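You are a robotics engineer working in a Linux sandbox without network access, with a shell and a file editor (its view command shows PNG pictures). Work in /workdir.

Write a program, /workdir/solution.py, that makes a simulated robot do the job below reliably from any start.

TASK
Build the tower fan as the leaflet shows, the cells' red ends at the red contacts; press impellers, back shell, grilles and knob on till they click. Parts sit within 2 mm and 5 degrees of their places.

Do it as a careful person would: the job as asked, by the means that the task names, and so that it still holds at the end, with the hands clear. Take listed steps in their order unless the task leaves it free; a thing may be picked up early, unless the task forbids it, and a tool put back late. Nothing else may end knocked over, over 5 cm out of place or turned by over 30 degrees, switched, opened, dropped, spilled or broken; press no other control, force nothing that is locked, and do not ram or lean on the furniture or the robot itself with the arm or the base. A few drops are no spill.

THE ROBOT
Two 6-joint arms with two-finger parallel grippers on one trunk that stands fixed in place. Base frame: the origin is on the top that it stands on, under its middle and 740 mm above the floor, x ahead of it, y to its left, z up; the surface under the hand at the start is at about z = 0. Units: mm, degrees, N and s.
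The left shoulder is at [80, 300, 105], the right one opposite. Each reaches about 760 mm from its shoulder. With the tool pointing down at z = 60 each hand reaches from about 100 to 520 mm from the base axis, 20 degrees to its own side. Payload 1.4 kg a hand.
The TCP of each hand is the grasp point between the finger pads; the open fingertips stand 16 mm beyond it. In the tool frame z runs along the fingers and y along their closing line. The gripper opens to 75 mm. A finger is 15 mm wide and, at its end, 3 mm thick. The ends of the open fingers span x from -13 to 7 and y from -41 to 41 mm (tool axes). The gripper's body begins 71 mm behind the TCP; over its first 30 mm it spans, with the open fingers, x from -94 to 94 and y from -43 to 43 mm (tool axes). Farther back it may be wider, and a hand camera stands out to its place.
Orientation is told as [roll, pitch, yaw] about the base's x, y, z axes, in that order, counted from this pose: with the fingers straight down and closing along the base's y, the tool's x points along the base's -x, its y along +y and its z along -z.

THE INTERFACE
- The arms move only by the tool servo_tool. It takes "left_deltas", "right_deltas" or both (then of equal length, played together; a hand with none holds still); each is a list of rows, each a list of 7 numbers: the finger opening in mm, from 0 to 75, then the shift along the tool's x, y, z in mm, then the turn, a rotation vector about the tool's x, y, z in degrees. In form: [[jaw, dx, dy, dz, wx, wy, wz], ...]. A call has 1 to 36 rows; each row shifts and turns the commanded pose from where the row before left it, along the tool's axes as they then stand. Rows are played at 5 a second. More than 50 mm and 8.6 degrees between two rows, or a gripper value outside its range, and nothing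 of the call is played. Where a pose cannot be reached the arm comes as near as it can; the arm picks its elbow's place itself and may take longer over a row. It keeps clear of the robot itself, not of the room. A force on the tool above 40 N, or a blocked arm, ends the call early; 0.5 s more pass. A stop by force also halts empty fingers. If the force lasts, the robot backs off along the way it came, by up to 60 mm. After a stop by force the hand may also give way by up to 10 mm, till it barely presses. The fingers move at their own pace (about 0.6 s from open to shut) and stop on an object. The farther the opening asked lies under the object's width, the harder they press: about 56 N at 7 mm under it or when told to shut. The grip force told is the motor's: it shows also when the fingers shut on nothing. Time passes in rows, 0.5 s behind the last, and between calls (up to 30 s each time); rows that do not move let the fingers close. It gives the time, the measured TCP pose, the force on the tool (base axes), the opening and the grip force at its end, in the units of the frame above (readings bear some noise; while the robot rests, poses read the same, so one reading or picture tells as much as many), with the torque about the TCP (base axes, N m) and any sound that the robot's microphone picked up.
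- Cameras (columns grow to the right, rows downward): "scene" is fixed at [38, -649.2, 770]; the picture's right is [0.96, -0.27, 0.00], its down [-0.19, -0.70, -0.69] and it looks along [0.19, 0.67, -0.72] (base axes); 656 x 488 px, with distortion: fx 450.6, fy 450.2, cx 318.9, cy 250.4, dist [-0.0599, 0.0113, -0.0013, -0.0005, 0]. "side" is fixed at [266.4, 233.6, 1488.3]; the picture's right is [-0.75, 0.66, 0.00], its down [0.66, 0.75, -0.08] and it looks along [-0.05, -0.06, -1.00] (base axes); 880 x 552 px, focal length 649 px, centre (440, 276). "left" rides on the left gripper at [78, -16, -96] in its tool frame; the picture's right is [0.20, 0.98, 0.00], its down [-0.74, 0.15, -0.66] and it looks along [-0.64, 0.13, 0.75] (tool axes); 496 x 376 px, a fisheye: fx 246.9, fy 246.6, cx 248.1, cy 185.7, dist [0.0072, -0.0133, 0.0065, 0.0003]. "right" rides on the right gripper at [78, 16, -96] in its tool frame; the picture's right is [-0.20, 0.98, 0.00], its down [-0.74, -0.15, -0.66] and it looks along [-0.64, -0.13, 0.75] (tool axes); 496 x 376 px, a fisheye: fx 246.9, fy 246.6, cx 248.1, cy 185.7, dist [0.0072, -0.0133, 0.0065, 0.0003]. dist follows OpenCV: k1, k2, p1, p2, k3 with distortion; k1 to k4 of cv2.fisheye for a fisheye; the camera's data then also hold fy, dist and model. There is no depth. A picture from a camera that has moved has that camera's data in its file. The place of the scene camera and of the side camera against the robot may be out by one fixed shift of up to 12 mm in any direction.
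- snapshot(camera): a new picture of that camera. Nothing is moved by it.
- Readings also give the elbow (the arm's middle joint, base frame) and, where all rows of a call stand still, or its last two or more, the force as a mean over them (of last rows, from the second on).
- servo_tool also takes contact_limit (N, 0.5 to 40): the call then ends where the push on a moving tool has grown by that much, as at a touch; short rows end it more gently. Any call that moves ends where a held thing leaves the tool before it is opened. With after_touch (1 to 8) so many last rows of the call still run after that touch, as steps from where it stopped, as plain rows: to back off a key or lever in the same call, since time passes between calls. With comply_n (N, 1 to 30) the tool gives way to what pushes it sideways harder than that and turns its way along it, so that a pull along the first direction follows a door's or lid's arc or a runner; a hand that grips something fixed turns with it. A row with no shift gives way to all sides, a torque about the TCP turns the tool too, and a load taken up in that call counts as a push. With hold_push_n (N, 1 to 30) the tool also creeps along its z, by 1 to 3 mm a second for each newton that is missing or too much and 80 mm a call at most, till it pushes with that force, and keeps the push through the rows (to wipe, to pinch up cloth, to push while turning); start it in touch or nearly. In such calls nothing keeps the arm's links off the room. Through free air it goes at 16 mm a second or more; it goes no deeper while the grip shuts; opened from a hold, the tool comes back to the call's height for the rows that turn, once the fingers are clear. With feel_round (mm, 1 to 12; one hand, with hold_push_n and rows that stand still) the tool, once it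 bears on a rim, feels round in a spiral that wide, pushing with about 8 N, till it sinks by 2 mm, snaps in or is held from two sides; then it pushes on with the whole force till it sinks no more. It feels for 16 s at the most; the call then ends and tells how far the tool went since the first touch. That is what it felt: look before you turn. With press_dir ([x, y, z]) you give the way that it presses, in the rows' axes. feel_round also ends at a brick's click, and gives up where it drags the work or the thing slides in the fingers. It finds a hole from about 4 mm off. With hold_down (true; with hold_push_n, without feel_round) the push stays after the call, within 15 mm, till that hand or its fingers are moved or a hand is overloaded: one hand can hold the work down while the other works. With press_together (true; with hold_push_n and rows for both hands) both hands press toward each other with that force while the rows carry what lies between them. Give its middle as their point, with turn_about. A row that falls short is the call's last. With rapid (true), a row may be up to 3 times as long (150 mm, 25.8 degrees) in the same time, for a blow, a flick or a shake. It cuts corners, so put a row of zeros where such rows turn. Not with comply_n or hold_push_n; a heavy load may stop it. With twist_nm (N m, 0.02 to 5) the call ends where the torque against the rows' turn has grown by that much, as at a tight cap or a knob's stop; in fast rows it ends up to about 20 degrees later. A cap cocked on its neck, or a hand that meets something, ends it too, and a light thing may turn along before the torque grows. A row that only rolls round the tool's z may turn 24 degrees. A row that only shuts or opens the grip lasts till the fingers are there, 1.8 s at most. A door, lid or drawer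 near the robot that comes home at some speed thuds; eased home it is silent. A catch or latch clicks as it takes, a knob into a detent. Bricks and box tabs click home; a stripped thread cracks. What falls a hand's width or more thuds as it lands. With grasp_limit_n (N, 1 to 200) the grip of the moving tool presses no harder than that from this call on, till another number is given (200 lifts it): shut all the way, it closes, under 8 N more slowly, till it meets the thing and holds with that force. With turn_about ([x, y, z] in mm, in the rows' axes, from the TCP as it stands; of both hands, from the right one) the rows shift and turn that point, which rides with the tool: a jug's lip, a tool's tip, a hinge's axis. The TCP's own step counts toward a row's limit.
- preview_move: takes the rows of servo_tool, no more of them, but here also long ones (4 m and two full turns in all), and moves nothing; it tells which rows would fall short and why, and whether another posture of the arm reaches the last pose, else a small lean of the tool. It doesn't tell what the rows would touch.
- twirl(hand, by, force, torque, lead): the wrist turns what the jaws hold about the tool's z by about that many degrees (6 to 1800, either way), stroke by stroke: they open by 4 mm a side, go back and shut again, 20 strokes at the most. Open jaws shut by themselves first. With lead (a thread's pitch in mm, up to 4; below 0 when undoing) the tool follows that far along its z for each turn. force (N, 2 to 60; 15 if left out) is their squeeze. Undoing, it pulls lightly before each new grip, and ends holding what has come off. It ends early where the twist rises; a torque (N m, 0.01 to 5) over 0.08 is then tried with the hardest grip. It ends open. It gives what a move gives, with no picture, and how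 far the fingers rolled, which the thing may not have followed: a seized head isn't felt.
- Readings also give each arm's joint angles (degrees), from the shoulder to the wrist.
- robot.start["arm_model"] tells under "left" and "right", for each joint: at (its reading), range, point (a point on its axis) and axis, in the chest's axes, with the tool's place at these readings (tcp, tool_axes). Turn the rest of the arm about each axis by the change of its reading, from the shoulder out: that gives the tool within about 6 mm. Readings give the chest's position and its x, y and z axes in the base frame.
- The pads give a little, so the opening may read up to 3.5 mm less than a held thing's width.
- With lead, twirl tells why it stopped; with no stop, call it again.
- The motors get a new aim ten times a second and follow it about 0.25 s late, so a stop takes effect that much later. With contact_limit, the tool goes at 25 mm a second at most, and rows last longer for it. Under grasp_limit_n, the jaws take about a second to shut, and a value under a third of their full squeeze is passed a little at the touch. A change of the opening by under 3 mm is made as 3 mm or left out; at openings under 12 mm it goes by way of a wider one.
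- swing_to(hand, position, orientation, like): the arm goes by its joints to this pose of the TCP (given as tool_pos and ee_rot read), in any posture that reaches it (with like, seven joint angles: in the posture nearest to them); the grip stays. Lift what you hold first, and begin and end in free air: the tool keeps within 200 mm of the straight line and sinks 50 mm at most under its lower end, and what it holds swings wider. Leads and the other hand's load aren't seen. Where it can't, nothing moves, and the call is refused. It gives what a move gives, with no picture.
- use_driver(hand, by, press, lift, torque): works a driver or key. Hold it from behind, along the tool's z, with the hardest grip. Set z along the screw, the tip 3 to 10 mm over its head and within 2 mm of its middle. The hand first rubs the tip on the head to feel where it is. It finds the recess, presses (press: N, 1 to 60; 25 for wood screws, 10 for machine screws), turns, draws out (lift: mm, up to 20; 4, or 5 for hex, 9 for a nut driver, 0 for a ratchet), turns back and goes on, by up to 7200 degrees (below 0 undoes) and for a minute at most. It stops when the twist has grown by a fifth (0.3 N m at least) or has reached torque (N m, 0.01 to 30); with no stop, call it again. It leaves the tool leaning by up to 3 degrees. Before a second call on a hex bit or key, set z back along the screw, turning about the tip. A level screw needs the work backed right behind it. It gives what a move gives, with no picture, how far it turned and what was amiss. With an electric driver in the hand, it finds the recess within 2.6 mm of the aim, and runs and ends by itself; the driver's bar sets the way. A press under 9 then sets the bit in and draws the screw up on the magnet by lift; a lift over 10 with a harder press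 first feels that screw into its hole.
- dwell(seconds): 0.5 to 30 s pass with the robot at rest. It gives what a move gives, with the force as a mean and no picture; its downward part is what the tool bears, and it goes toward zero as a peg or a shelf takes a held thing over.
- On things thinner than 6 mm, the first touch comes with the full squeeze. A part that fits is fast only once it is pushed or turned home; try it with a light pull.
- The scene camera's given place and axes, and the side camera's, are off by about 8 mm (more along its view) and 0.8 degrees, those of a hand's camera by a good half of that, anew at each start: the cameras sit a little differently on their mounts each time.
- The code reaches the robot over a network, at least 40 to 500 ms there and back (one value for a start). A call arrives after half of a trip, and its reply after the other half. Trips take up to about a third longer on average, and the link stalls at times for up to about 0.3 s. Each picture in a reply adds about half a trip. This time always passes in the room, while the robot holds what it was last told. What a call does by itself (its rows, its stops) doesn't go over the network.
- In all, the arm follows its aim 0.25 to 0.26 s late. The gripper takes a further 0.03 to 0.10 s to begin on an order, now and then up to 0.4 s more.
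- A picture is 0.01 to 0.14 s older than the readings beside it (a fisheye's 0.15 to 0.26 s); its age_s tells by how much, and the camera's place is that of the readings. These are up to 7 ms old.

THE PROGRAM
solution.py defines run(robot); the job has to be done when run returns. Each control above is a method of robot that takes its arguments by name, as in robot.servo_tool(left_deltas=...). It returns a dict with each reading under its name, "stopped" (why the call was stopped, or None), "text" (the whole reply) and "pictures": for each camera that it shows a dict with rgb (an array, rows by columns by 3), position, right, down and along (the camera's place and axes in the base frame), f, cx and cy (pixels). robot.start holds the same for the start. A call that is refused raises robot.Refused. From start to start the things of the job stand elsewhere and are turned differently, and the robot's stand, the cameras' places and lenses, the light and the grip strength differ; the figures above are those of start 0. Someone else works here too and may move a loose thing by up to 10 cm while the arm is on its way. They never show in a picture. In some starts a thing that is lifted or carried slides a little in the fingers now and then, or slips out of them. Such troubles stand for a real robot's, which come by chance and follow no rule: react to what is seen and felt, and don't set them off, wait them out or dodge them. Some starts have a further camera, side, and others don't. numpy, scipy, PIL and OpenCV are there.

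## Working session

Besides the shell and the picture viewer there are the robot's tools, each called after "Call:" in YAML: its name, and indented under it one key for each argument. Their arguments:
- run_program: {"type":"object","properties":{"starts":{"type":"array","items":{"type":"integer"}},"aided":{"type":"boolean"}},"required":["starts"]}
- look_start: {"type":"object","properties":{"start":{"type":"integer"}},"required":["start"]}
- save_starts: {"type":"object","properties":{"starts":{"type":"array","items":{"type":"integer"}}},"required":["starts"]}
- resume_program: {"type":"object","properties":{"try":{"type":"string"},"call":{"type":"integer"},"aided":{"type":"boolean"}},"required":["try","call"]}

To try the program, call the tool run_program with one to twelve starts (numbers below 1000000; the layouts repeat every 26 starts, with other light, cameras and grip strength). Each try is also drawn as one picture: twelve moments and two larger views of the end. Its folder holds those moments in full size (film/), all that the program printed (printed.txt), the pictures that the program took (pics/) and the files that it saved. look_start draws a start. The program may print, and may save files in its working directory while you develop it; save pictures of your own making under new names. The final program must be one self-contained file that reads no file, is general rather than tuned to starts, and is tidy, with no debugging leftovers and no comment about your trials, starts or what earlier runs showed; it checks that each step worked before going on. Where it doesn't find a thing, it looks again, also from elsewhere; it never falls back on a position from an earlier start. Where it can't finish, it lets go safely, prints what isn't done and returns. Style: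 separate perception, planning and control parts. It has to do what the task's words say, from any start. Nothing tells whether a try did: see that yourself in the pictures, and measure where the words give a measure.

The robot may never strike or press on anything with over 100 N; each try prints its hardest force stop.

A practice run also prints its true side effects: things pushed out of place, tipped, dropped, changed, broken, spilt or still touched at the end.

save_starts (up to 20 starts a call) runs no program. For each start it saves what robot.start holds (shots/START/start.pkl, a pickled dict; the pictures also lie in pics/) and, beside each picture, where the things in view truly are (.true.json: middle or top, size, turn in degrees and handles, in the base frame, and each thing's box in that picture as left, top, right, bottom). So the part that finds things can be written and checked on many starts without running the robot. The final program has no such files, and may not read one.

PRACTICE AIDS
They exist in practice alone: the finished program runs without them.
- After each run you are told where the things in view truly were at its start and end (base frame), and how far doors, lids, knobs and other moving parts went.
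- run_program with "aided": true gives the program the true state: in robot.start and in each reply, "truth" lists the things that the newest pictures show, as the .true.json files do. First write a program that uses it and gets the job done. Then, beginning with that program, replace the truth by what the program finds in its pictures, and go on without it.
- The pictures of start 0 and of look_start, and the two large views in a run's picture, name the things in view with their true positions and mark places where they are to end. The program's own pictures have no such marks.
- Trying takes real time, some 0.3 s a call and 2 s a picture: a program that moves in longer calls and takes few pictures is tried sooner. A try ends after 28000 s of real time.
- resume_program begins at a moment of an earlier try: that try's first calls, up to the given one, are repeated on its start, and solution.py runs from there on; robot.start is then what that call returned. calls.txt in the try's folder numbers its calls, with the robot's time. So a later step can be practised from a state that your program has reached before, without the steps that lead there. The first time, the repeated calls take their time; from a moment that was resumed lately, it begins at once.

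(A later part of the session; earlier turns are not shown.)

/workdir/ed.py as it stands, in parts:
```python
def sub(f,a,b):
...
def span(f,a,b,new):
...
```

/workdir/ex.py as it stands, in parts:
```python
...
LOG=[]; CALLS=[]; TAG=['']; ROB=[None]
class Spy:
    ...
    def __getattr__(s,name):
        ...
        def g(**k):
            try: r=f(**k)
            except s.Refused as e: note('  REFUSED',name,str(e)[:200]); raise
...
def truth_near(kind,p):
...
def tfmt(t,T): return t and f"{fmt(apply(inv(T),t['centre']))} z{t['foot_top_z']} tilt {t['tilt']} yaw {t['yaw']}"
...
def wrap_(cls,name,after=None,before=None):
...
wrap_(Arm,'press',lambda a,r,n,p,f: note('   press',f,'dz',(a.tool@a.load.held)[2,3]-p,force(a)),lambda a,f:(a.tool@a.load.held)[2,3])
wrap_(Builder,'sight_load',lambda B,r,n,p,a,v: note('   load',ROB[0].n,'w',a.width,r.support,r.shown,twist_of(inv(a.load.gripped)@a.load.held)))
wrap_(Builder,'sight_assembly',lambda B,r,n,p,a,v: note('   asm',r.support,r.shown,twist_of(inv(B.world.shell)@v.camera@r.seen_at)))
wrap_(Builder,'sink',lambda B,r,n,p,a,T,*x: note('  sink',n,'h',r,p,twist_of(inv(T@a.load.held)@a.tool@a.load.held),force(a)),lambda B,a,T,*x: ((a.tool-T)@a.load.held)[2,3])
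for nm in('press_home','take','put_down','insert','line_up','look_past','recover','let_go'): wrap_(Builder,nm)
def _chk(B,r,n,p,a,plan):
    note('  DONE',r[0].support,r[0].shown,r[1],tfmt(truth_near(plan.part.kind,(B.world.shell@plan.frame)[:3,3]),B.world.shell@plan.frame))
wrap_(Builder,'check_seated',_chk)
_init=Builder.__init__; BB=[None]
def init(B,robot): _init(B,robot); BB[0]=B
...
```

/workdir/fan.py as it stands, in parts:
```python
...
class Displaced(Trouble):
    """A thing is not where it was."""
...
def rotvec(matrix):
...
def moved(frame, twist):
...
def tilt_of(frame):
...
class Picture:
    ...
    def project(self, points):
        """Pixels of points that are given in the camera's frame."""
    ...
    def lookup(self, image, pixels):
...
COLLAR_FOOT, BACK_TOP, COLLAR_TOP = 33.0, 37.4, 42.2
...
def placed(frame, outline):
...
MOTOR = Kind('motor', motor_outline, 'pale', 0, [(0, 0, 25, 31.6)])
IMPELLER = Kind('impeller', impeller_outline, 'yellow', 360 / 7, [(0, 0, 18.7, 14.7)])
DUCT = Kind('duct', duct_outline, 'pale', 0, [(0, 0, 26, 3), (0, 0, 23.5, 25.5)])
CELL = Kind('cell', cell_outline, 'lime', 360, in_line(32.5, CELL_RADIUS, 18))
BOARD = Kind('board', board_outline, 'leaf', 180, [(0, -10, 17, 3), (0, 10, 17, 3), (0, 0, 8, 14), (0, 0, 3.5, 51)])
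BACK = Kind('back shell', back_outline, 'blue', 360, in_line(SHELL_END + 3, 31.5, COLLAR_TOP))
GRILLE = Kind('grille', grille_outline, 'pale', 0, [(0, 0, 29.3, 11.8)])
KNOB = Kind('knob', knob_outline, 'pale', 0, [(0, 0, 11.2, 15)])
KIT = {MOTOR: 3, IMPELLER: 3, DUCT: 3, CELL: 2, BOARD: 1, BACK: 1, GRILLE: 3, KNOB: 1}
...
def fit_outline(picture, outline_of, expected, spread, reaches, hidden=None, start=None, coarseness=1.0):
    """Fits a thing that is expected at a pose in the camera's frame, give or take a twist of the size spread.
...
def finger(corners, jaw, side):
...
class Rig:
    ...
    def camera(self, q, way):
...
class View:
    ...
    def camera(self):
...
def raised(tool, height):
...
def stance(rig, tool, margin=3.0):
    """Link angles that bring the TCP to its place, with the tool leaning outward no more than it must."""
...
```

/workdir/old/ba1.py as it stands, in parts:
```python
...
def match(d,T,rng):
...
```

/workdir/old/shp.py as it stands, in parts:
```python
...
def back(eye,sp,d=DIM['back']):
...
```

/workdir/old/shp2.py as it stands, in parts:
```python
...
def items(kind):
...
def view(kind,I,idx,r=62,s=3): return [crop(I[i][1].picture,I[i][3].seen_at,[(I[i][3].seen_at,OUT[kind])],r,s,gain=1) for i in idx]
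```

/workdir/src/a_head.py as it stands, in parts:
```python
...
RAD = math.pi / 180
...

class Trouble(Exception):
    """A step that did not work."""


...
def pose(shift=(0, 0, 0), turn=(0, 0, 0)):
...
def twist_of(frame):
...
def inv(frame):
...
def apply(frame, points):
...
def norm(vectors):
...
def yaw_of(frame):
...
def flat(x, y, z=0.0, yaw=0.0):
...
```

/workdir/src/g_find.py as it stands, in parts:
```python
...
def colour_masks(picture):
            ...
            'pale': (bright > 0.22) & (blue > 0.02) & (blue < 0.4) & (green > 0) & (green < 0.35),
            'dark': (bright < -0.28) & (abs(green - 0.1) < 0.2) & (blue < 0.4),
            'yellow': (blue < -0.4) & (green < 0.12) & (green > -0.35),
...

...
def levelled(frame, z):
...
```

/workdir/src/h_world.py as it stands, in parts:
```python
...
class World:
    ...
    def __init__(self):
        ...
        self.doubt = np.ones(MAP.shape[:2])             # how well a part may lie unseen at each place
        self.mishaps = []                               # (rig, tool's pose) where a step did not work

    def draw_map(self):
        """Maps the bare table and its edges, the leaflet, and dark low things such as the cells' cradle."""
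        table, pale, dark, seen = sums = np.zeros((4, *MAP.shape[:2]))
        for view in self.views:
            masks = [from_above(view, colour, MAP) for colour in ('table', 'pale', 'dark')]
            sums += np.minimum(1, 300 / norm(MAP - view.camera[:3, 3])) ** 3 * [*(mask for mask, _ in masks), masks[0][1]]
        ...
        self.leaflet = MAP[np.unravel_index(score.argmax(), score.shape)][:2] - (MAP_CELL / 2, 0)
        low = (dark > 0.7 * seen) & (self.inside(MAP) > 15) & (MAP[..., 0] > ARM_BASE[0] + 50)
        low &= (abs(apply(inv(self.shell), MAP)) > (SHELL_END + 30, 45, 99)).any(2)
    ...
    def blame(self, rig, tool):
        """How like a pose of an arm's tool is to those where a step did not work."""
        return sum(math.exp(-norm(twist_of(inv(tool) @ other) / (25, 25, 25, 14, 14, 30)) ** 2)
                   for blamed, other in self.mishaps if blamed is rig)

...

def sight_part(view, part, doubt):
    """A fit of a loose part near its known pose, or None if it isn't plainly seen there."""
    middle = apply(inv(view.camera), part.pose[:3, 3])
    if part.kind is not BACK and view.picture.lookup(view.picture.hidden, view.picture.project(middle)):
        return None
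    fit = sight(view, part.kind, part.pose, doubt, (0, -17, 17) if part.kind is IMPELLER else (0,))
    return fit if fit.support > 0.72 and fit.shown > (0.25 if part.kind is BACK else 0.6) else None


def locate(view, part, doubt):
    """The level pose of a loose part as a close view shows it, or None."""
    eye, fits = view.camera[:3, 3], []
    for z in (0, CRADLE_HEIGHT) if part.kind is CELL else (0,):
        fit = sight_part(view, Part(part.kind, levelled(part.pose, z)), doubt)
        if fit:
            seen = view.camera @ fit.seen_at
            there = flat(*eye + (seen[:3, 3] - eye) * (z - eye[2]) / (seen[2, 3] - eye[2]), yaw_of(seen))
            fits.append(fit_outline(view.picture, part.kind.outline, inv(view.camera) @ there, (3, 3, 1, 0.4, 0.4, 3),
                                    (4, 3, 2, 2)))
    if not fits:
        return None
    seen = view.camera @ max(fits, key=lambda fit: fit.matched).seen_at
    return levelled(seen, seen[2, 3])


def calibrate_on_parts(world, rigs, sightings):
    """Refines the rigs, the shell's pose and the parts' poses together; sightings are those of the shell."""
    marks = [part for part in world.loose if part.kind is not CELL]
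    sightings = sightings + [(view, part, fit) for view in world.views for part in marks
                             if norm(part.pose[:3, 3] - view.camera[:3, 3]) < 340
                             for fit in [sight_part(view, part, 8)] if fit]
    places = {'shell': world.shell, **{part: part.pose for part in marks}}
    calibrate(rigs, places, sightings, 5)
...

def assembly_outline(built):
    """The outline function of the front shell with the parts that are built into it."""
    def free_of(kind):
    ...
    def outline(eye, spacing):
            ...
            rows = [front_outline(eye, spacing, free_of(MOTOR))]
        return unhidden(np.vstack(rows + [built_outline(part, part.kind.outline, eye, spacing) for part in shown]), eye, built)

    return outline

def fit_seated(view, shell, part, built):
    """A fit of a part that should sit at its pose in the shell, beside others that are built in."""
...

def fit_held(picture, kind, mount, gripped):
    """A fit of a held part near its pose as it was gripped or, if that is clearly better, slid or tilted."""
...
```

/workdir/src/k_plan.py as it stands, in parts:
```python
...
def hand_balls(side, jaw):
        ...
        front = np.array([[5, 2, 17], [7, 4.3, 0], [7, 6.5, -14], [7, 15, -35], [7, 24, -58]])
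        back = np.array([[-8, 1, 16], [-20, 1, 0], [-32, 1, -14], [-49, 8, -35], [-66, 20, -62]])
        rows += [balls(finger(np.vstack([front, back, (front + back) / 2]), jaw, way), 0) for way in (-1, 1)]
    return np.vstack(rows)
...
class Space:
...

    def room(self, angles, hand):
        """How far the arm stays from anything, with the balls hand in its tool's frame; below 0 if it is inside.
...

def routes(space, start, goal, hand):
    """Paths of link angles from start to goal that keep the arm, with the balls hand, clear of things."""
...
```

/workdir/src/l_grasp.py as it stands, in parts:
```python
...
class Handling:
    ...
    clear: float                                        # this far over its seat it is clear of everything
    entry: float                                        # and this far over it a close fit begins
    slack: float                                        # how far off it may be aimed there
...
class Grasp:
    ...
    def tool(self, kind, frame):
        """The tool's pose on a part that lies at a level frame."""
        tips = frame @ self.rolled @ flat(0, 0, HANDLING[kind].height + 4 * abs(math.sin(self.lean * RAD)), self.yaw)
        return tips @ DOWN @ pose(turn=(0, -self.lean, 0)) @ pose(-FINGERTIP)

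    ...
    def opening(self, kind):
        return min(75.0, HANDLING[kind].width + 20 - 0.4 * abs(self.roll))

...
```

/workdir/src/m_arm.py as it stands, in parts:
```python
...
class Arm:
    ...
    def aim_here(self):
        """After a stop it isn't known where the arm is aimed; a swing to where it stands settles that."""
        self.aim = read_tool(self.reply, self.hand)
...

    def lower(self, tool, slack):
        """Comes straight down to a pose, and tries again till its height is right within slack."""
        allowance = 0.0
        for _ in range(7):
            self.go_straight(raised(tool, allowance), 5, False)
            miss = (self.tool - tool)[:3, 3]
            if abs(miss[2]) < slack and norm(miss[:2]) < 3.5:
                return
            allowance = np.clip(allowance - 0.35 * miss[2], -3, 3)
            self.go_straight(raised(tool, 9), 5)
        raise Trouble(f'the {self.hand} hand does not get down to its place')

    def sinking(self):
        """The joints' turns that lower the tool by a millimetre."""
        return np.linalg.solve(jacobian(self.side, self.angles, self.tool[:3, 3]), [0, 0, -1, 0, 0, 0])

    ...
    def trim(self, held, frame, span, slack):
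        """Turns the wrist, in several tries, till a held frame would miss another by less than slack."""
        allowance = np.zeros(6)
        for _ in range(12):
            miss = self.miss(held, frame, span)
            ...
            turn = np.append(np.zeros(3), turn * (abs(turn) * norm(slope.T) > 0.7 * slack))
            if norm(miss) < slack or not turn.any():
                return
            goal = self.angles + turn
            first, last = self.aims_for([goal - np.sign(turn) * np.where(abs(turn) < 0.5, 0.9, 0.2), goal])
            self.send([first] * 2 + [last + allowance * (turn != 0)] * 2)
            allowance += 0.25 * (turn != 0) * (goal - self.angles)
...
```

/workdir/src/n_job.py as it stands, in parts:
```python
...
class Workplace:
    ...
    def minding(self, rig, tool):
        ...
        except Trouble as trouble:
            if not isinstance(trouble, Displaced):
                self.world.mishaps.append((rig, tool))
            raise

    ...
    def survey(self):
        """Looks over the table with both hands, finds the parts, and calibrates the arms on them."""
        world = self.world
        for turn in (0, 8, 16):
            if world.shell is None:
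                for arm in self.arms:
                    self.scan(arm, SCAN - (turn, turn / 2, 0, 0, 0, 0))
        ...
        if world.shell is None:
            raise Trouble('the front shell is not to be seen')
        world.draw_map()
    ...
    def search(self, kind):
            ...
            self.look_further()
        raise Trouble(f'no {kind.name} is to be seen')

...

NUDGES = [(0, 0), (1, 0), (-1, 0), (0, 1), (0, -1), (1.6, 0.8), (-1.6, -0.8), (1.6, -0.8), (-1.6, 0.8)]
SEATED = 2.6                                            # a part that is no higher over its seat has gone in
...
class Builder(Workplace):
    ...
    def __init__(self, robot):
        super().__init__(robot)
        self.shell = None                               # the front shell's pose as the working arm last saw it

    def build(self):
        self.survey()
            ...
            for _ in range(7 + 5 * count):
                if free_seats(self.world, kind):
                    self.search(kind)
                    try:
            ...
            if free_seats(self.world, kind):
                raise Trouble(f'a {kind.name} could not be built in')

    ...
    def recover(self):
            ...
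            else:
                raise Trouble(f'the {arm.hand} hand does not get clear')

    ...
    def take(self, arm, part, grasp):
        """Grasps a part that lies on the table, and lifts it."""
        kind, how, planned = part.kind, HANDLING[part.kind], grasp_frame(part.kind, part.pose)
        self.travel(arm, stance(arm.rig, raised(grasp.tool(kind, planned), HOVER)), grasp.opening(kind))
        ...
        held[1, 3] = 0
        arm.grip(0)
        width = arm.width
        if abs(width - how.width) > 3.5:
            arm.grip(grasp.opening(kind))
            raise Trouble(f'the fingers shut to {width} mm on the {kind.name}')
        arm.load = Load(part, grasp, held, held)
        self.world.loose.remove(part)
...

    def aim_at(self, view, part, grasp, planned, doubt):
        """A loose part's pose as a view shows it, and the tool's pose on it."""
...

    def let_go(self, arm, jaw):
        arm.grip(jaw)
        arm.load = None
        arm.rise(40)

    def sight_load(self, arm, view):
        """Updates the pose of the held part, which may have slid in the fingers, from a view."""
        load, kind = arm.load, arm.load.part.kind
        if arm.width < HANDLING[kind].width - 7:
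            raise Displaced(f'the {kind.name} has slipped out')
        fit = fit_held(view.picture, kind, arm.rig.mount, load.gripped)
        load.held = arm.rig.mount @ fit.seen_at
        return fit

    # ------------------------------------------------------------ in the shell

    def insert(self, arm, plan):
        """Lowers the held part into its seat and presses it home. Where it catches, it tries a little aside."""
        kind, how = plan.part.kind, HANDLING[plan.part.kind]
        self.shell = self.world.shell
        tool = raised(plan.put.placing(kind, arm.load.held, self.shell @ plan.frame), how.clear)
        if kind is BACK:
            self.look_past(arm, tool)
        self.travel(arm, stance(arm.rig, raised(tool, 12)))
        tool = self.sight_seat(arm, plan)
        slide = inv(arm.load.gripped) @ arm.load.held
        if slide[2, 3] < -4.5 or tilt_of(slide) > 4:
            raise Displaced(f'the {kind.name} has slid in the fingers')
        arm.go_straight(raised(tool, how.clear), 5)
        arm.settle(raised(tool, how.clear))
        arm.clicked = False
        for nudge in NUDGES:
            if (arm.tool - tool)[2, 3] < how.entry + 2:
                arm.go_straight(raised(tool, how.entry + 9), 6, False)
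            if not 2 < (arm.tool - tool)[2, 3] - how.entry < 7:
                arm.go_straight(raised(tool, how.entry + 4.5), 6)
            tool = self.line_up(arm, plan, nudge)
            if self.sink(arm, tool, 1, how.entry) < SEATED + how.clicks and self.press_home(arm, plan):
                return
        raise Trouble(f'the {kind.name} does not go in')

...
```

```bash
cd /workdir && awk '/^BACK.*ck 724/{f=1} f{print; if(++n>46) exit}' runs/018_start10/notes.txt | cut -c1-170
```

```text
BACK SHELL L [435.6 157.3 0.0] -> seat [0.0 0.0] yaw 0 0 lean 0 roll 0 ease 14 ck 724 t 876
  seen [434.4 158.3 0.7] truth [-0.7 0.6 21.0] z[0.0, 43.0] tilt 0 yaw -90.0
  seen [435.4 157.9 1.6] truth [-1.1 -0.4 21.0] z[0.0, 43.0] tilt 0 yaw -90.0
  lower 5 [-0.3 -0.5 -0.2] [2.0 -2.7 1.8]
   load 740 w 59.40 0.76 0.60 [-0.9 0.2 -0.1 -0.1 -0.3 -0.1]
   load 743 w 59.40 0.71 0.59 [-0.1 0.2 -2.3 -0.2 -2.0 -0.3]
   asm 0.22 0.14 [-1.8 -0.6 -0.3 -0.0 -0.0 -0.1]
   load 746 w 59.40 0.72 0.60 [-0.1 0.3 -2.4 -0.1 -2.0 -0.4]
   asm 0.00 0.00 [0.0 0.0 -0.0 0.0 0.0 0.0]
  settle 4 [-1.4 -0.0 1.9 -0.1 -0.0 -0.4]
   load 754 w 59.50 0.77 0.57 [1.3 0.2 -3.7 -0.1 -4.5 -0.5]
   asm 0.00 0.00 [0.0 0.0 -0.0 0.0 0.0 0.0]
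   trim 12 [0.5 2.5 -0.8] [-1.7 1.3 -0.1]
   load 767 w 59.50 0.75 0.57 [1.3 0.2 -3.6 -0.3 -4.5 -0.4]
   asm 0.00 0.00 [0.0 0.0 0.0 0.0 0.0 0.0]
   trim 12 [-1.7 1.2 -0.1] [-0.3 1.1 -0.0]
   load 780 w 59.50 0.77 0.57 [1.3 0.1 -3.6 -0.3 -4.5 -0.5]
   asm 0.00 0.00 [0.0 0.0 0.0 0.0 0.0 0.0]
   trim 5 [-0.3 1.1 0.1] [0.3 -0.1 0.3]
   load 786 w 59.50 0.76 0.57 [1.3 0.1 -3.6 -0.3 -4.5 -0.5]
   asm 0.00 0.00 [0.0 0.0 0.0 0.0 0.0 0.0]
  sink 3 h -2.19 15.04 [0.7 0.1 -2.2 -0.1 -0.2 -0.0] [0.9 0.7 0.6]
   press 14 dz -11.68 [1.2 1.2 8.1]
   press 18 dz -1.39 [0.2 0.4 20.1]
   press 22 dz -0.52 [1.1 1.9 23.1]
   press 26 dz -2.26 [1.4 1.0 27.1]
   press 30 dz -1.89 [1.6 1.4 30.6]
   press 33 dz -0.64 [1.6 1.8 34.5]
   load 797 w 59.50 0.89 0.57 [1.1 -0.1 -3.3 -0.7 -4.3 -0.5]
   asm 0.00 0.00 [0.0 0.0 0.0 0.0 0.0 0.0]
   load 801 w 59.50 0.76 0.57 [1.2 -0.0 -3.4 -0.6 -4.4 -0.5]
   asm 0.00 0.00 [0.0 0.0 0.0 0.0 0.0 0.0]
   trim 5 [1.0 -2.2 -1.3] [-0.1 0.4 0.1]
   load 807 w 59.50 0.76 0.57 [1.2 0.0 -3.4 -0.5 -4.4 -0.5]
   asm 0.00 0.00 [0.0 0.0 -0.0 0.0 0.0 0.0]
  sink 3 h -1.32 15.56 [0.3 0.2 -1.3 0.2 -0.2 0.2] [1.0 -1.2 1.7]
   press 14 dz -14.36 [-0.9 2.2 6.5]
   press 18 dz -1.18 [0.8 0.6 19.5]
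   press 22 dz -0.57 [-0.2 1.5 23.2]
   press 26 dz -2.59 [-0.6 0.7 25.5]
   press 30 dz -1.59 [-2.3 2.4 29.3]
   press 33 dz -0.29 [-1.9 2.3 32.3]
   load 818 w 59.50 0.85 0.56 [1.2 -0.1 -3.3 -0.6 -4.5 -0.5]
   asm 0.36 0.02 [0.8 2.9 0.8 -0.0 -0.1 0.2]
   load 822 w 59.50 0.74 0.56 [1.4 0.1 -3.4 -0.4 -4.7 -0.4]
   asm 0.00 0.00 [0.0 -0.0 0.0 0.0 0.0 0.0]
   trim 12 [1.2 2.5 -0.1] [-0.4 1.4 -0.3]
```

```bash
cd /workdir && python3 - <<'E'
import glob,re,collections,numpy as np
np.set_printoptions(precision=2,suppress=True,linewidth=170)
R=collections.defaultdict(list)
for f in sorted(glob.glob('runs/018_start*/notes.txt')):
    k=f.split('start')[1].split('/')[0]
    for l in open(f):
        m=re.match(r'([A-Z]+)( SHELL)? ([LR]) ',l)
        if m: kind=m[1]
        if l.startswith('   asm'): a=[float(x) for x in l.split()[1:3]]
        if l.startswith('  DONE'):
            v=[float(x) for x in re.findall(r'-?\d+\.?\d*',l)[:8]]; R[kind].append(a+v+[int(k)])
for kind,r in R.items():
    r=np.array(r); print(kind,len(r),'asm sup min/med',r[:,0].min(),np.median(r[:,0]),'sup',np.sort(r[:,2])[:4],np.median(r[:,2]),'shown',r[:,3].min(),'max|tw|',abs(r[:,4:10]).max(0), 'medz',np.median(r[:,6]))
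E
```

```text
MOTOR 36 asm sup min/med 0.78 0.955 sup [0.95 0.96 0.97 0.97] 0.99 shown 1.0 max|tw| [0.5 0.6 0.8 0.4 0.4 0.1] medz 0.2
IMPELLER 35 asm sup min/med 0.85 0.95 sup [0.91 0.91 0.92 0.92] 0.95 shown 1.0 max|tw| [0.3 0.5 1.4 0.5 0.3 1.9] medz 0.8
DUCT 33 asm sup min/med 0.78 0.85 sup [0.69 0.74 0.74 0.74] 0.83 shown 1.0 max|tw| [0.6 0.6 0.9 0.6 0.4 0. ] medz 0.4
CELL 21 asm sup min/med 0.81 0.91 sup [0.7  0.79 0.81 0.84] 0.86 shown 0.88 max|tw| [1.5 0.7 2.  0.1 1.  0.5] medz 1.0
BOARD 10 asm sup min/med 0.44 0.92 sup [0.23 0.45 0.65 0.68] 0.715 shown 0.97 max|tw| [1.2 0.6 1.6 0.2 0.8 1.4] medz -0.4
BACK 8 asm sup min/med 0.88 0.93 sup [0.88 0.91 0.92 0.93] 0.93 shown 0.71 max|tw| [0.1 0.2 0.2 0.4 0.  0. ] medz 0.05
GRILLE 24 asm sup min/med 0.85 0.905 sup [0.89 0.9  0.9  0.9 ] 0.945 shown 1.0 max|tw| [0.4 0.4 0.7 0.6 0.7 0.1] medz 0.2
KNOB 7 asm sup min/med 0.69 0.72 sup [0.74 0.76 0.79 0.81] 0.81 shown 1.0 max|tw| [0.7 0.8 0.9 0.5 0.7 0.1] medz -0.7
```

```bash
cd /workdir && export OMP_NUM_THREADS=1 && cp -r src src_bak_018 && python3 - <<'E'
from ed import *
# ---- head
sub('a_head.py','''class Trouble(Exception):
    """A step that did not work."""
''','''class Impasse(Exception):
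    """The job can't go on."""


class Trouble(Impasse):
    """A step that did not work."""
''')
# ---- colours
sub('g_find.py',"""'dark': (bright < -0.28) & (abs(green - 0.1) < 0.2) & (blue < 0.4),""","""'slate': (bright < -0.2) & (abs(green + blue - 0.37) < 0.22) & (abs(green - blue) < 0.2),""")
sub('h_world.py',"""Maps the bare table and its edges, the leaflet, and dark low things such as the cells' cradle.""","""Maps the bare table and its edges, the leaflet, and slate-grey low things such as the cells' cradle.""")
sub('h_world.py',"table, pale, dark, seen = sums","table, pale, slate, seen = sums")
sub('h_world.py',"('table', 'pale', 'dark')","('table', 'pale', 'slate')")
sub('h_world.py',"(dark > 0.7 * seen)","(slate > 0.6 * seen)")
span('h_world.py','def sight_part(','def calibrate_on_parts','''def sight_part(view, part, doubt):
    """A fit of a loose part near its known pose, or None if it isn't plainly seen there."""
    middle = apply(inv(view.camera), part.pose[:3, 3])
    if part.kind is not BACK and view.picture.lookup(view.picture.hidden, view.picture.project(middle)):
        return None
    fit = sight(view, part.kind, part.pose, doubt, (0, -17, 17) if part.kind is IMPELLER else (0,))
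    enough = 0.72 if part.kind.colour == 'pale' else 0.57
    return fit if fit.support > enough and fit.shown > (0.25 if part.kind is BACK else 0.6) else None


def in_cradle(view, cell):
    """Whether the cradle shows right beside a cell at a pose."""
    strips = ([(x, side * y, -6) for x in range(-12, 13, 3) for y in range(13, 22)] for side in (-1, 1))
    return any(from_above(view, 'slate', apply(cell, strip))[0].mean() > 0.55 for strip in strips)


def locate(view, part, doubt):
    """The level pose of a loose part as a close view shows it, or None."""
    eye = view.camera[:3, 3]
    for z in (CRADLE_HEIGHT, 0) if part.kind is CELL else (0,):
        fit = sight_part(view, Part(part.kind, levelled(part.pose, z)), doubt)
        if fit:
            seen = view.camera @ fit.seen_at
            there = flat(*eye + (seen[:3, 3] - eye) * (z - eye[2]) / (seen[2, 3] - eye[2]), yaw_of(seen))
            if z == 0 or in_cradle(view, there):
                seen = view.camera @ fit_outline(view.picture, part.kind.outline, inv(view.camera) @ there,
                                                 (3, 3, 0.5 if part.kind is CELL else 1, 0.4, 0.4, 3), (4, 3, 2, 2)).seen_at
                return levelled(seen, seen[2, 3])
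    return None


''')
sub('h_world.py',"""self.mishaps = []                               # (rig, tool's pose) where a step did not work""","""self.mishaps = []                               # (rig, tool's pose, weight) where a step did not work""")
sub('h_world.py',"""        return sum(math.exp(-norm(twist_of(inv(tool) @ other) / (25, 25, 25, 14, 14, 30)) ** 2)
                   for blamed, other in self.mishaps if blamed is rig)""","""        return sum(weight * math.exp(-norm(twist_of(inv(tool) @ other) / (25, 25, 25, 14, 14, 30)) ** 2)
                   for blamed, other, weight in self.mishaps if blamed is rig)""")
sub('n_job.py',"""            if not isinstance(trouble, Displaced):
                self.world.mishaps.append((rig, tool))
""","""            self.world.mishaps.append((rig, tool, 0.3 if isinstance(trouble, Displaced) else 1.0))
""")
# ---- hand model and room
sub('k_plan.py',"""        back = np.array([[-8, 1, 16], [-20, 1, 0], [-32, 1, -14], [-49, 8, -35], [-66, 20, -62]])
        rows += [balls(finger(np.vstack([front, back, (front + back) / 2]), jaw, way), 0) for way in (-1, 1)]""",
"""        back = np.array([[-8, 1, 16], [-22, 2, 0], [-40, 5, -14], [-70, 14, -34], [-96, 22, -50]])
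        corners = np.vstack([front, back, (front + back) / 2, back[3:] * (1, 0, 1)])
        rows += [balls(finger(corners, jaw, way), 0) for way in (-1, 1)]""")
span('k_plan.py','    def room(self','def routes','''    def from_robot(self, rows, upper, rest):
        return min(gap_to_balls(rows, upper), gap_to_posts(rows, FIXTURES), gap_to_balls(np.vstack([rows, rest]), self.robot))

    def room(self, angles, hand):
        """How far the arm stays from anything, with the balls hand in its tool's frame; below 0 if it is inside.

        The robot keeps clear of itself by its readings, so its own parts have to be clear by those as well.
        """
        rig = self.rig
        *links, tool = link_balls(rig.side, angles - rig.offset)
        as_read = self.from_robot(carried(tool, hand), *links)
        *links, tool = link_balls(rig.side, angles)
        own = min(as_read, self.from_robot(carried(tool, hand), *links))
        rows = np.vstack([carried(rig.base @ tool @ rig.fingers, hand), carried(rig.base, np.vstack(links)[2:])])
        near = self.posts[norm(self.posts[:, :2] - tool[:2, 3]) < 230]
        return min(own - 3, gap_to_posts(rows[rows[:, 2] < 110], near), (self.world.headroom(rows[:, :3]) - rows[:, 3]).min() - 6)


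''')
# ---- handling
span('l_grasp.py',"    entry: float ","SEATS =","""    entries: tuple                                      # at these heights over it close fits begin
    slack: float                                        # how far off it may be aimed there
    clicks: bool


HANDLING = {
    MOTOR: Handling(20, 48.7, (), -15.1, 19.5, (15.1,), 0.8, False),
    IMPELLER: Handling(5, 33.0, (), 16.4, 12, (7,), 0.8, True),
    DUCT: Handling(10.5, 47.0, (), 11.3, 24, (5.5,), 0.8, False),
    CELL: Handling(5.5, 16.4, (0, 180), -4.1, 17, (12.5,), 0.6, False),
    BOARD: Handling(7.5, 12.8, (0, 90, 180, 270), -3.0, 16.7, (7.2,), 0.5, False),
    BACK: Handling(17, 59.6, (0, 180), 0.8, 54, (13, 4), 0.7, True),
    GRILLE: Handling(4.3, 56.6, (), 40, 15, (3,), 0.8, True),
    KNOB: Handling(5, 20.5, (), 40, 14, (9,), 0.6, True),
}
""")
sub('l_grasp.py',"""        tips = frame @ self.rolled @ flat(0, 0, HANDLING[kind].height + 4 * abs(math.sin(self.lean * RAD)), self.yaw)
""","""        height = HANDLING[kind].height + 4 * abs(math.sin(self.lean * RAD)) + 0.05 * abs(self.roll)
        tips = frame @ self.rolled @ flat(0, 0, height, self.yaw)
""")
sub('l_grasp.py',"20 - 0.4 * abs(self.roll)","20 - 0.5 * abs(self.roll)")
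E
grep -n "dark" src/*.py; cat ed.py; cat plantest.py; cat sv.py
```

```text
src/e_fit.py:20:    Blur moves all edges a little toward their darker sides; that shift is fitted along with the pose.
def sub(f,a,b):
    f='/workdir/src/'+f; s=open(f).read(); assert s.count(a)==1,(f,a,s.count(a)); open(f,'w').write(s.replace(a,b))
def span(f,a,b,new):
    f='/workdir/src/'+f; s=open(f).read(); assert s.count(a)==1,(f,a,s.count(a)); i=s.index(a); j=s.index(b,i) if b else len(s); open(f,'w').write(s[:i]+new+s[j:])
from dev import *
import sv,truths
def world_for(k):
    W,rigs=sv.world(k); W.mishaps=[]; W.draw_map(); T=truths.truth(k)
    L=[Part(sv.kind_of(t),flat(*t['centre'][:2],8 if t['foot_top_z'][0]>4 else 0,t['yaw'])) for t in T]
    for p in L:
        c=[q for q in W.of_kind(p.kind) if norm((q.pose-p.pose)[:2,3])<20]
        if c and p.kind in (CELL,BOARD,BACK): p.pose=flat(*p.pose[:3,3],yaw_of(c[0].pose))
    g=[q for q in W.of_kind(GRILLE) if all(norm((q.pose-p.pose)[:2,3])>30 for p in L)]
    W.loose=L+sorted(g,key=lambda q:-q.merit)[:1]
    return W,rigs
if __name__=='__main__':
  for k in [int(x) for x in sys.argv[1].split(',') if x] if ',' in sys.argv[1] else range(int(sys.argv[1]),26,2):
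    W,rigs=world_for(k); o=[]; t0=time.time()
    for kind in KIT:
        n=0
        while free_seats(W,kind) and W.of_kind(kind) and n<8:
            p=plan_next(W,rigs,kind); n+=1
            if not p: o.append(f'**{kind.name[:3]} NONE {[q.pose[:2,3].round().tolist() for q in W.of_kind(kind)]}**'); [W.loose.remove(q) for q in W.of_kind(kind)]; break
            s=f"{kind.name[:3]}{'LR'[p.take.rig.side<0]}{p.take.ease:.0f},{p.put.ease:.0f}"+(f"/{p.take.lean}" if p.take.lean else '')+(f"r{p.take.roll}" if p.take.roll else '')
            if p.seated:
                W.loose.remove(p.part); W.built.append(Part(kind,p.frame))
                if min(p.take.ease,p.put.ease)<4 or p.take.lean>8: o.append(s+f"{p.part.pose[:2,3].astype(int)}")
            else: o.append('<'+s+f"{p.part.pose[:2,3].astype(int)}>{p.frame[:2,3].astype(int)}>"); p.part.pose=p.frame.copy()
    print(k,'%.0fs'%(time.time()-t0),[int(parking(W,s)[0][0]) for s in (1,-1)],*o,flush=True)
# offline replay of the survey on recorded views -> cache/w_K.pkl ; usage: sv.py [part n]
from dev import *
import fan,truths,json,os
cv2.setNumThreads(0)
RUN={k:r for r in('013','016','017') for k in range(26) if os.path.exists(f'runs/{r}_start{k}')}
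class Pk(pickle.Pickler):
    def persistent_id(s,o):
        if isinstance(o,Kind): return o.name
class Up(pickle.Unpickler):
    def persistent_load(s,i): return {k.name:k for k in KIT}[i]
def views_of(k,run=None):
    run=run or RUN[k]; D=ldp(f'runs/{run}_start{k}/log.pkl'); fs=picfiles(k,run)
    for l,f in zip(D['log'],fs):
        l['pic']['rgb']=cv2.imread(f)[:,:,::-1]; yield l
class Fake:
    def __init__(s,k): s.start=lib.shot(k%26)
def replay(k,run=None):
    L=views_of(k,run)
    def snapshot(a):
        l=next(L); assert l['h']==a.hand; a.q,a.way=l['q'],l['way']; return View(Picture(l['pic'],l['jaw']),a.rig,l['q'],l['way'])
    Arm.snapshot=snapshot; Arm.follow=lambda *a,**k:None; Workplace.travel=lambda *a,**k:None; Workplace.look_further=lambda *a:None
    B=Builder(Fake(k)); B.survey(); return B
def dump(B,k):
    for v in B.world.views: v.picture.rgb=np.clip(v.picture.rgb*1,0,255).astype(np.float16)
    with open(f'cache/w_{k}.pkl','wb') as f: Pk(f).dump((B.world,B.rigs))
def world(k):
    W,rigs=Up(open(f'cache/w_{k}.pkl','rb')).load()
    for v in W.views: v.picture.rgb=v.picture.rgb.astype(np.float32)
    W.__dict__.pop('headroom',0)
    return W,rigs
def kind_of(t): return next(k for k in KIT if k.name in t['name'])
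def report(k,W):
    T=truths.truth(k%26); used=set(); miss=[]; err=[]
    for t in T:
        c=[p for p in W.of_kind(kind_of(t)) if norm(p.pose[:2,3]-t['centre'][:2])<20]
        if c: used.add(c[0]); err.append(norm(c[0].pose[:2,3]-t['centre'][:2]))
        else: miss.append((kind_of(t).name,[int(x) for x in t['centre'][:2]]))
    extra=[(p.kind.name,p.pose[:2,3].round().tolist(),round(p.merit,1)) for p in W.loose if p not in used]
    g=[e for e in extra if e[0]=='grille']
    if g: extra.remove(max(g,key=lambda e:e[2]))
    else: miss.append('grille3')
    print(k,'err %.0f'%max(err),'MISS',miss,'EXTRA',extra,flush=True)
if __name__=='__main__':
    ks=[int(x) for x in sys.argv[1].split(',')] if ',' in sys.argv[1] else range(int(sys.argv[1]),26,2)
    for k in ks:
        B=replay(k); report(k,B.world); dump(B,k)
```

```bash
cd /workdir && export OMP_NUM_THREADS=1 && python3 - <<'E'
from ed import *
span('m_arm.py','    def lower(self','    def sinking','''    def lower(self, tool, slack):
        """Comes straight down to a pose, and tries again till its height is right within slack."""
        allowance = np.zeros(3)
        for _ in range(7):
            self.go_straight(pose(allowance) @ tool, 5, False)
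            miss = (self.tool - tool)[:3, 3]
            if abs(miss[2]) < slack and norm(miss[:2]) < 3.5:
                return
            if miss[2] > 0 and self.reply[self.hand + '_ft_force'][2] > 9:
                raise Trouble(f'the {self.hand} hand has come down on something')
            allowance = np.clip(allowance - 0.35 * miss, -3, 3)
            self.go_straight(raised(tool, 9), 5)
        raise Trouble(f'the {self.hand} hand does not get down to its place')

''')
sub('m_arm.py',"""        allowance = np.zeros(6)
        for _ in range(12):""","""        allowance, resting = np.zeros(6), (self.q + self.bias)[:3]
        for _ in range(10):""")
sub('m_arm.py',"""            if norm(miss) < slack or not turn.any():
                return""","""            if not slack < norm(miss) < 9 or not turn.any():
                return""")
sub('m_arm.py',"""            self.send([first] * 2""","""            first[:3] = last[:3] = resting
            self.send([first] * 2""")
sub('m_arm.py',"""After a stop it isn't known where the arm is aimed; a swing to where it stands settles that.""","""At the start and after a stop it isn't known where the arm is aimed; a swing to where it stands settles that.""")
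sub('n_job.py',"""        world = self.world
        for turn in (0, 8, 16):""","""        world = self.world
        for arm in self.arms:
            arm.aim_here()
        for turn in (0, 8, 16):""")
sub('l_grasp.py',"""    slack: float                                        # how far off it may be aimed there
""","""    slack: float                                        # how far off it may be aimed there
    release: float                                      # the fingers have room to open by this much in the shell
""")
span('l_grasp.py',"HANDLING = {","SEATS =","""HANDLING = {
    MOTOR: Handling(20, 48.7, (), -15.1, 19.5, (15.1,), 0.8, 11, False),
    IMPELLER: Handling(5, 33.0, (), 16.4, 12, (7,), 0.8, 11, True),
    DUCT: Handling(10.5, 47.0, (), 11.3, 24, (5.5,), 0.8, 11, False),
    CELL: Handling(5.5, 16.4, (0, 180), -4.1, 17, (12.5,), 0.6, 5.5, False),
    BOARD: Handling(7.5, 12.8, (0, 90, 180, 270), -3.0, 16.7, (7.2,), 0.5, 6, False),
    BACK: Handling(17, 59.6, (0, 180), 0.8, 54, (13, 4), 0.7, 11, True),
    GRILLE: Handling(4.3, 56.6, (), 40, 15, (3,), 0.8, 11, True),
    KNOB: Handling(5, 20.5, (), 40, 14, (9,), 0.6, 11, True),
}
""")
sub('h_world.py','''def assembly_outline(built):
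    """The outline function of the front shell with the parts that are built into it."""''','''def assembly_outline(built, floor):
    """The outline function of the front shell with the parts that are built into it, from the height floor up."""''')
sub('h_world.py',"""        return unhidden(np.vstack(rows + [built_outline(part, part.kind.outline, eye, spacing) for part in shown]), eye, built)
""","""        rows = np.vstack(rows + [built_outline(part, part.kind.outline, eye, spacing) for part in shown])
        return unhidden(rows[rows[:, 2] > floor], eye, built)
""")
span('h_world.py','def fit_seated','def fit_held','''def fit_assembly(view, shell, built, hidden, floor):
    return fit_outline(view.picture, assembly_outline(built, floor), inv(view.camera) @ shell,
                       (2, 2, 1, 0.4, 0.4, 0.5 if floor < 0 else 0.25), (8, 6, 4, 3, 2, 2), hidden)


def sits(view, shell, part, built):
    """Whether a view shows a part at its pose in the shell, beside the others that are built in."""
    others = [other for other in built if part.kind is not BACK and norm((other.pose - part.pose)[:2, 3]) > 10]

    def outline(eye, spacing):
        eye = apply(part.pose, eye)
        return placed(inv(part.pose), unhidden(built_outline(part, part.kind.outline, eye, spacing), eye, others))

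    expected = inv(view.camera) @ shell @ part.pose
    fit = fit_outline(view.picture, outline, expected, (1, 1, 2, 1, 1, 5), (7, 5, 4, 3, 2, 2))
    off = inv(expected) @ fit.seen_at
    return fit.support > 0.4 and norm(off[:2, 3]) < 2.3 and abs(off[2, 3]) < 3 and tilt_of(off) < 4


''')
sub('n_job.py',"NUDGES = [(0, 0), (1, 0), (-1, 0), (0, 1), (0, -1), (1.6, 0.8), (-1.6, -0.8), (1.6, -0.8), (-1.6, 0.8)]",
 "NUDGES = [(0, 0), (0, 0), (1.2, 0), (-1.2, 0), (0, 1), (0, -1), (2.4, 0), (-2.4, 0)]")
sub('n_job.py',"""        self.shell = None                               # the front shell's pose as the working arm last saw it
""","""        self.shell = None                               # the front shell's pose as the working arm last saw it
        self.misfits = []                               # the kind of each part that did not go in
""")
sub('n_job.py',"""                if free_seats(self.world, kind):
                    self.search""","""                if free_seats(self.world, kind) and self.misfits.count(kind) < 4:
                    self.search""")
sub('n_job.py',"raise Trouble(f'a {kind.name} could not be built in')","raise Impasse(f'a {kind.name} could not be built in')")
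sub('n_job.py',"raise Trouble(f'the {arm.hand} hand does not get clear')","raise Impasse(f'the {arm.hand} hand does not get clear')")
sub('n_job.py',"raise Trouble(f'no {kind.name} is to be seen')","raise Impasse(f'no {kind.name} is to be seen')")
sub('n_job.py',"raise Trouble('the front shell is not to be seen')","raise Impasse('the front shell is not to be seen')")
span('n_job.py','    def let_go(',None,'''    def let_go(self, arm, jaw):
        kind = arm.load.part.kind
        arm.grip(jaw)
        arm.load = None
        arm.rise(max(40, max(top for *_, top in kind.bodies) - HANDLING[kind].height + 15))

    def sight_load(self, arm, view):
        """Updates the pose of the held part, which may have slid in the fingers, from a view."""
        load, kind = arm.load, arm.load.part.kind
        if arm.width < HANDLING[kind].width - 7:
            raise Displaced(f'the {kind.name} has slipped out')
        load.held = arm.rig.mount @ fit_held(view.picture, kind, arm.rig.mount, load.gripped).seen_at

    # ------------------------------------------------------------ in the shell

    def insert(self, arm, plan):
        """Lowers the held part into its seat and presses it home. Where it catches, it tries a little aside."""
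        kind, how = plan.part.kind, HANDLING[plan.part.kind]
        self.shell = self.world.shell
        self.travel(arm, stance(arm.rig, raised(self.seating(arm, plan), how.clear + 12)))
        self.sight_both(arm)
        slide = inv(arm.load.gripped) @ arm.load.held
        if slide[2, 3] < -4.5 or tilt_of(slide) > 4:
            raise Displaced(f'the {kind.name} has slid in the fingers')
        tool = raised(self.seating(arm, plan), how.clear)
        arm.go_straight(tool, 5)
        arm.settle(tool)
        arm.clicked = False
        for entry in how.entries:
            if not any(self.lead_in(arm, plan, entry, nudge) for nudge in NUDGES):
                self.misfits.append(kind)
                raise Trouble(f'the {kind.name} does not go in')

    def seating(self, arm, plan, nudge=(0, 0)):
        """The tool's pose that brings the held part to its seat, moved by a nudge."""
        return plan.put.placing(plan.part.kind, arm.load.held, self.shell @ flat(*nudge) @ plan.frame)

    def sight_assembly(self, arm, view):
        """Updates the front shell's pose from a view. Tells whether that shows it."""
        world, hidden, floor = self.world, view.picture.hidden, -4
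        if arm.load:
            hidden = hiding(view.picture, arm.load.part.kind, inv(arm.rig.mount) @ arm.load.held)
            floor = COLLAR_FOOT if arm.load.part.kind is BACK else floor
        fit = fit_assembly(view, world.shell, world.built, hidden, floor)
        if fit.matched < 20 or fit.support < 0.55:
            return False
        self.shell = view.camera @ fit.seen_at
        world.shell = moved(world.shell, twist_of(inv(world.shell) @ self.shell) * (0.2, 0.2, 0, 0, 0, 0.2))
        return True

    def sight_both(self, arm):
        view = arm.look()
        self.sight_load(arm, view)
        self.sight_assembly(arm, view)

    def lead_in(self, arm, plan, entry, nudge):
        """Brings the held part down past an entry and, if that is its last, home. Tells whether that worked."""
        how = HANDLING[plan.part.kind]
        self.line_up(arm, plan, entry, nudge)
        if entry != how.entries[-1]:
            return self.sink(arm, self.seating(arm, plan, nudge), entry - 2, entry) < entry - 2
        height = self.sink(arm, self.seating(arm, plan, nudge), 1, entry)
        return (height < SEATED + how.clicks or arm.clicked) and self.press_home(arm, plan)

    def line_up(self, arm, plan, entry, nudge):
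        """Brings the held part closely over an entry, moved by a nudge."""
        kind, how = plan.part.kind, HANDLING[plan.part.kind]
        span = max(math.hypot(x, y) + radius for x, y, radius, _ in kind.bodies) if how.across else 0
        for _ in range(4):
            self.hover(arm, raised(self.seating(arm, plan, nudge), entry))
            self.sight_both(arm)
            held = arm.load.held
            frame = raised(self.seating(arm, plan, nudge), entry) @ held
            if norm(arm.miss(held, frame, span)) < how.slack:
                return
            arm.trim(held, frame, span, 0.75 * how.slack)

    def hover(self, arm, tool):
        """Comes down to a little over a pose of the tool, unless the hand is there."""
        off = (arm.tool - tool) @ arm.load.held[:, 3]
        astray = norm(off[:2]) > 6 or norm(rotvec(inv(tool) @ arm.tool)[:2]) > 1.7
        if off[2] < (7 if astray else 2):
            arm.go_straight(raised(tool, 8.5), 6, False)
        if astray or not 2 < off[2] < 7:
            arm.go_straight(raised(tool, 4.5), 6)

    def press_home(self, arm, plan):
        """Presses the held part down; one that clicks, harder and harder till it does. Tells whether it is home."""
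        clicks = HANDLING[plan.part.kind].clicks
        for force in (14, 18, 22, 26, 30, 33) if clicks else (5,):
            if not arm.clicked:
                arm.press(force)
        arm.relax()
        self.sight_both(arm)
        return arm.clicked if clicks else ((arm.tool - self.seating(arm, plan)) @ arm.load.held)[2, 3] < SEATED

    def check_seated(self, arm, plan):
        """Lets go of a part that has gone in, and looks whether it sits in its place. If not, grips it again."""
        kind, how, world, load, tool = plan.part.kind, HANDLING[plan.part.kind], self.world, arm.load, arm.tool
        part = Part(kind, plan.frame if how.across else flat(*plan.frame[:3, 3], yaw_of(inv(self.shell) @ tool @ load.held)))
        world.built.append(part)
        self.let_go(arm, arm.width + how.release)
        for rise in (0, 15, 15):
            if rise:
                arm.rise(rise)
            view = arm.look()
            shell_seen = self.sight_assembly(arm, view)
            if shell_seen and sits(view, self.shell, part, world.built):
                return
        if not shell_seen:
            raise Impasse('the front shell has left its place')
        if how.clicks or not self.grip_again(arm, load, tool):
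            raise Impasse(f'the {kind.name} does not sit in its place')
        world.built.remove(part)
        self.misfits.append(kind)
        raise Trouble(f'the {kind.name} sat askew')

    def grip_again(self, arm, load, tool):
        """Goes back to a pose of the tool where a part was let go. Tells whether the hand holds it again."""
        with contextlib.suppress(Trouble):
            arm.go_straight(raised(tool, APPROACH), 15)
            arm.lower(tool, 2.5)
            self.grip_part(arm, load.part.kind)
            arm.load = load
        return arm.load is load


def run(robot):
    builder = Builder(robot)
    try:
        builder.build()
        print('The fan is built.')
    except Impasse as impasse:
        left = ', '.join(kind.name for kind in KIT if free_seats(builder.world, kind))
        print(f'Not done, as {impasse}. Still to be built in: {left or "nothing"}.')
    builder.finish()
''')
sub('n_job.py',"""        arm.grip(0)
        width = arm.width
        if abs(width - how.width) > 3.5:
            arm.grip(grasp.opening(kind))
            raise Trouble(f'the fingers shut to {width} mm on the {kind.name}')
""","""        self.grip_part(arm, kind)
""")
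sub('n_job.py',"""        kind, how, planned = part.kind, HANDLING[part.kind], grasp_frame(part.kind, part.pose)""","""        kind, planned = part.kind, grasp_frame(part.kind, part.pose)""")
sub('n_job.py',"""    def aim_at(self""",'''    def grip_part(self, arm, kind):
        opening = arm.jaw
        arm.grip(0)
        width = arm.width
        if abs(width - HANDLING[kind].width) > 3.5:
            arm.grip(opening)
            raise Trouble(f'the fingers shut to {width} mm on the {kind.name}')

    def aim_at(self''')
s=open('ex.py').read()
a=s.index("wrap_(Builder,'sight_load'"); b=s.index("wrap_(Builder,'sink'")
s=s[:a]+'''LAST={}
def keep(name):
    f=getattr(fan,name)
    def g(*a,**k): LAST[name]=f(*a,**k); return LAST[name]
    setattr(fan,name,g)
for nm in('fit_outline','fit_held','fit_assembly'): keep(nm)
wrap_(Builder,'sight_load',lambda B,r,n,p,a,v: note('   load',ROB[0].n,'w',a.width,LAST['fit_held'].support,LAST['fit_held'].shown,twist_of(inv(a.load.gripped)@a.load.held)))
wrap_(Builder,'sight_assembly',lambda B,r,n,p,a,v: note('   asm',LAST['fit_assembly'].support,LAST['fit_assembly'].matched,twist_of(inv(B.world.shell)@v.camera@LAST['fit_assembly'].seen_at),'' if r else 'UNSEEN'))
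'''+s[b:]
s=s.replace("'look_past',","'hover','check_seated',")
a=s.index("def _chk("); b=s.index("_init=Builder")
s=s[:a]+'''_sits=fan.sits
def sits_(view,shell,part,built):
    r=_sits(view,shell,part,built); f=LAST['fit_outline']
    note('  DONE' if r else '  ASKEW',f.support,f.shown,twist_of(inv(shell@part.pose)@view.camera@f.seen_at),tfmt(truth_near(part.kind,(shell@part.pose)[:3,3]),BB[0].world.shell@part.pose)); return r
fan.sits=sits_
'''+s[b:]
s=s.replace("""            try: r=f(**k)""","""            if s.last.get('t',0)>s.start.get('t',0)+LIMIT[0]: raise SystemError('cutoff')
            try: r=f(**k)""").replace("LOG=[];","LIMIT=[1900]; LOG=[];")
open('ex.py','w').write(s)
s=open('sv.py').read().replace("Arm.snapshot=snapshot;","Arm.snapshot=snapshot; Arm.aim_here=lambda a:None;"); open('sv.py','w').write(s)
E
./build.sh && python3 -c "import ex" && cat bk2.py
```

```text
from dev import *
KD={k.name:k for k in KIT}; OUT=ldp('cache/bk.pkl'); ims=[];lab=[]; seen=set()
for o in OUT:
    v=o['v']; v.picture.rgb=v.picture.rgb.astype(np.float32); B=[Part(KD[n],p) for n,p in o['B']]
    hs=inv(v.rig.mount)@v.load[2]; hid=hiding(v.picture,BACK,hs); ol=assembly_outline(B)
    f=fit_outline(v.picture,ol,inv(v.camera)@o['S'],(2,2,1,.4,.4,.5),(8,6,4,3,2,2),hid)
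    if o['last'] or v.tag!='line_up': print(o['k'],v.n,v.tag[:5],f.matched,'%.2f'%f.support,'asm',twist_of(inv(o['S'])@v.camera@f.seen_at).round(1),'held',twist_of(inv(f.seen_at)@hs).round(1))
    if (o['k'],v.tag) not in seen and o['k'] in(21,7,4):
        seen.add((o['k'],v.tag)); ims.append(show(v.picture,[(f.seen_at,ol),(hs,back_outline,(0,255,0))],2.4,(130,40,360,330),gain=2,mask=hid)); lab.append(f"{o['k']} {v.n}")
out(ims,3,lab)
```

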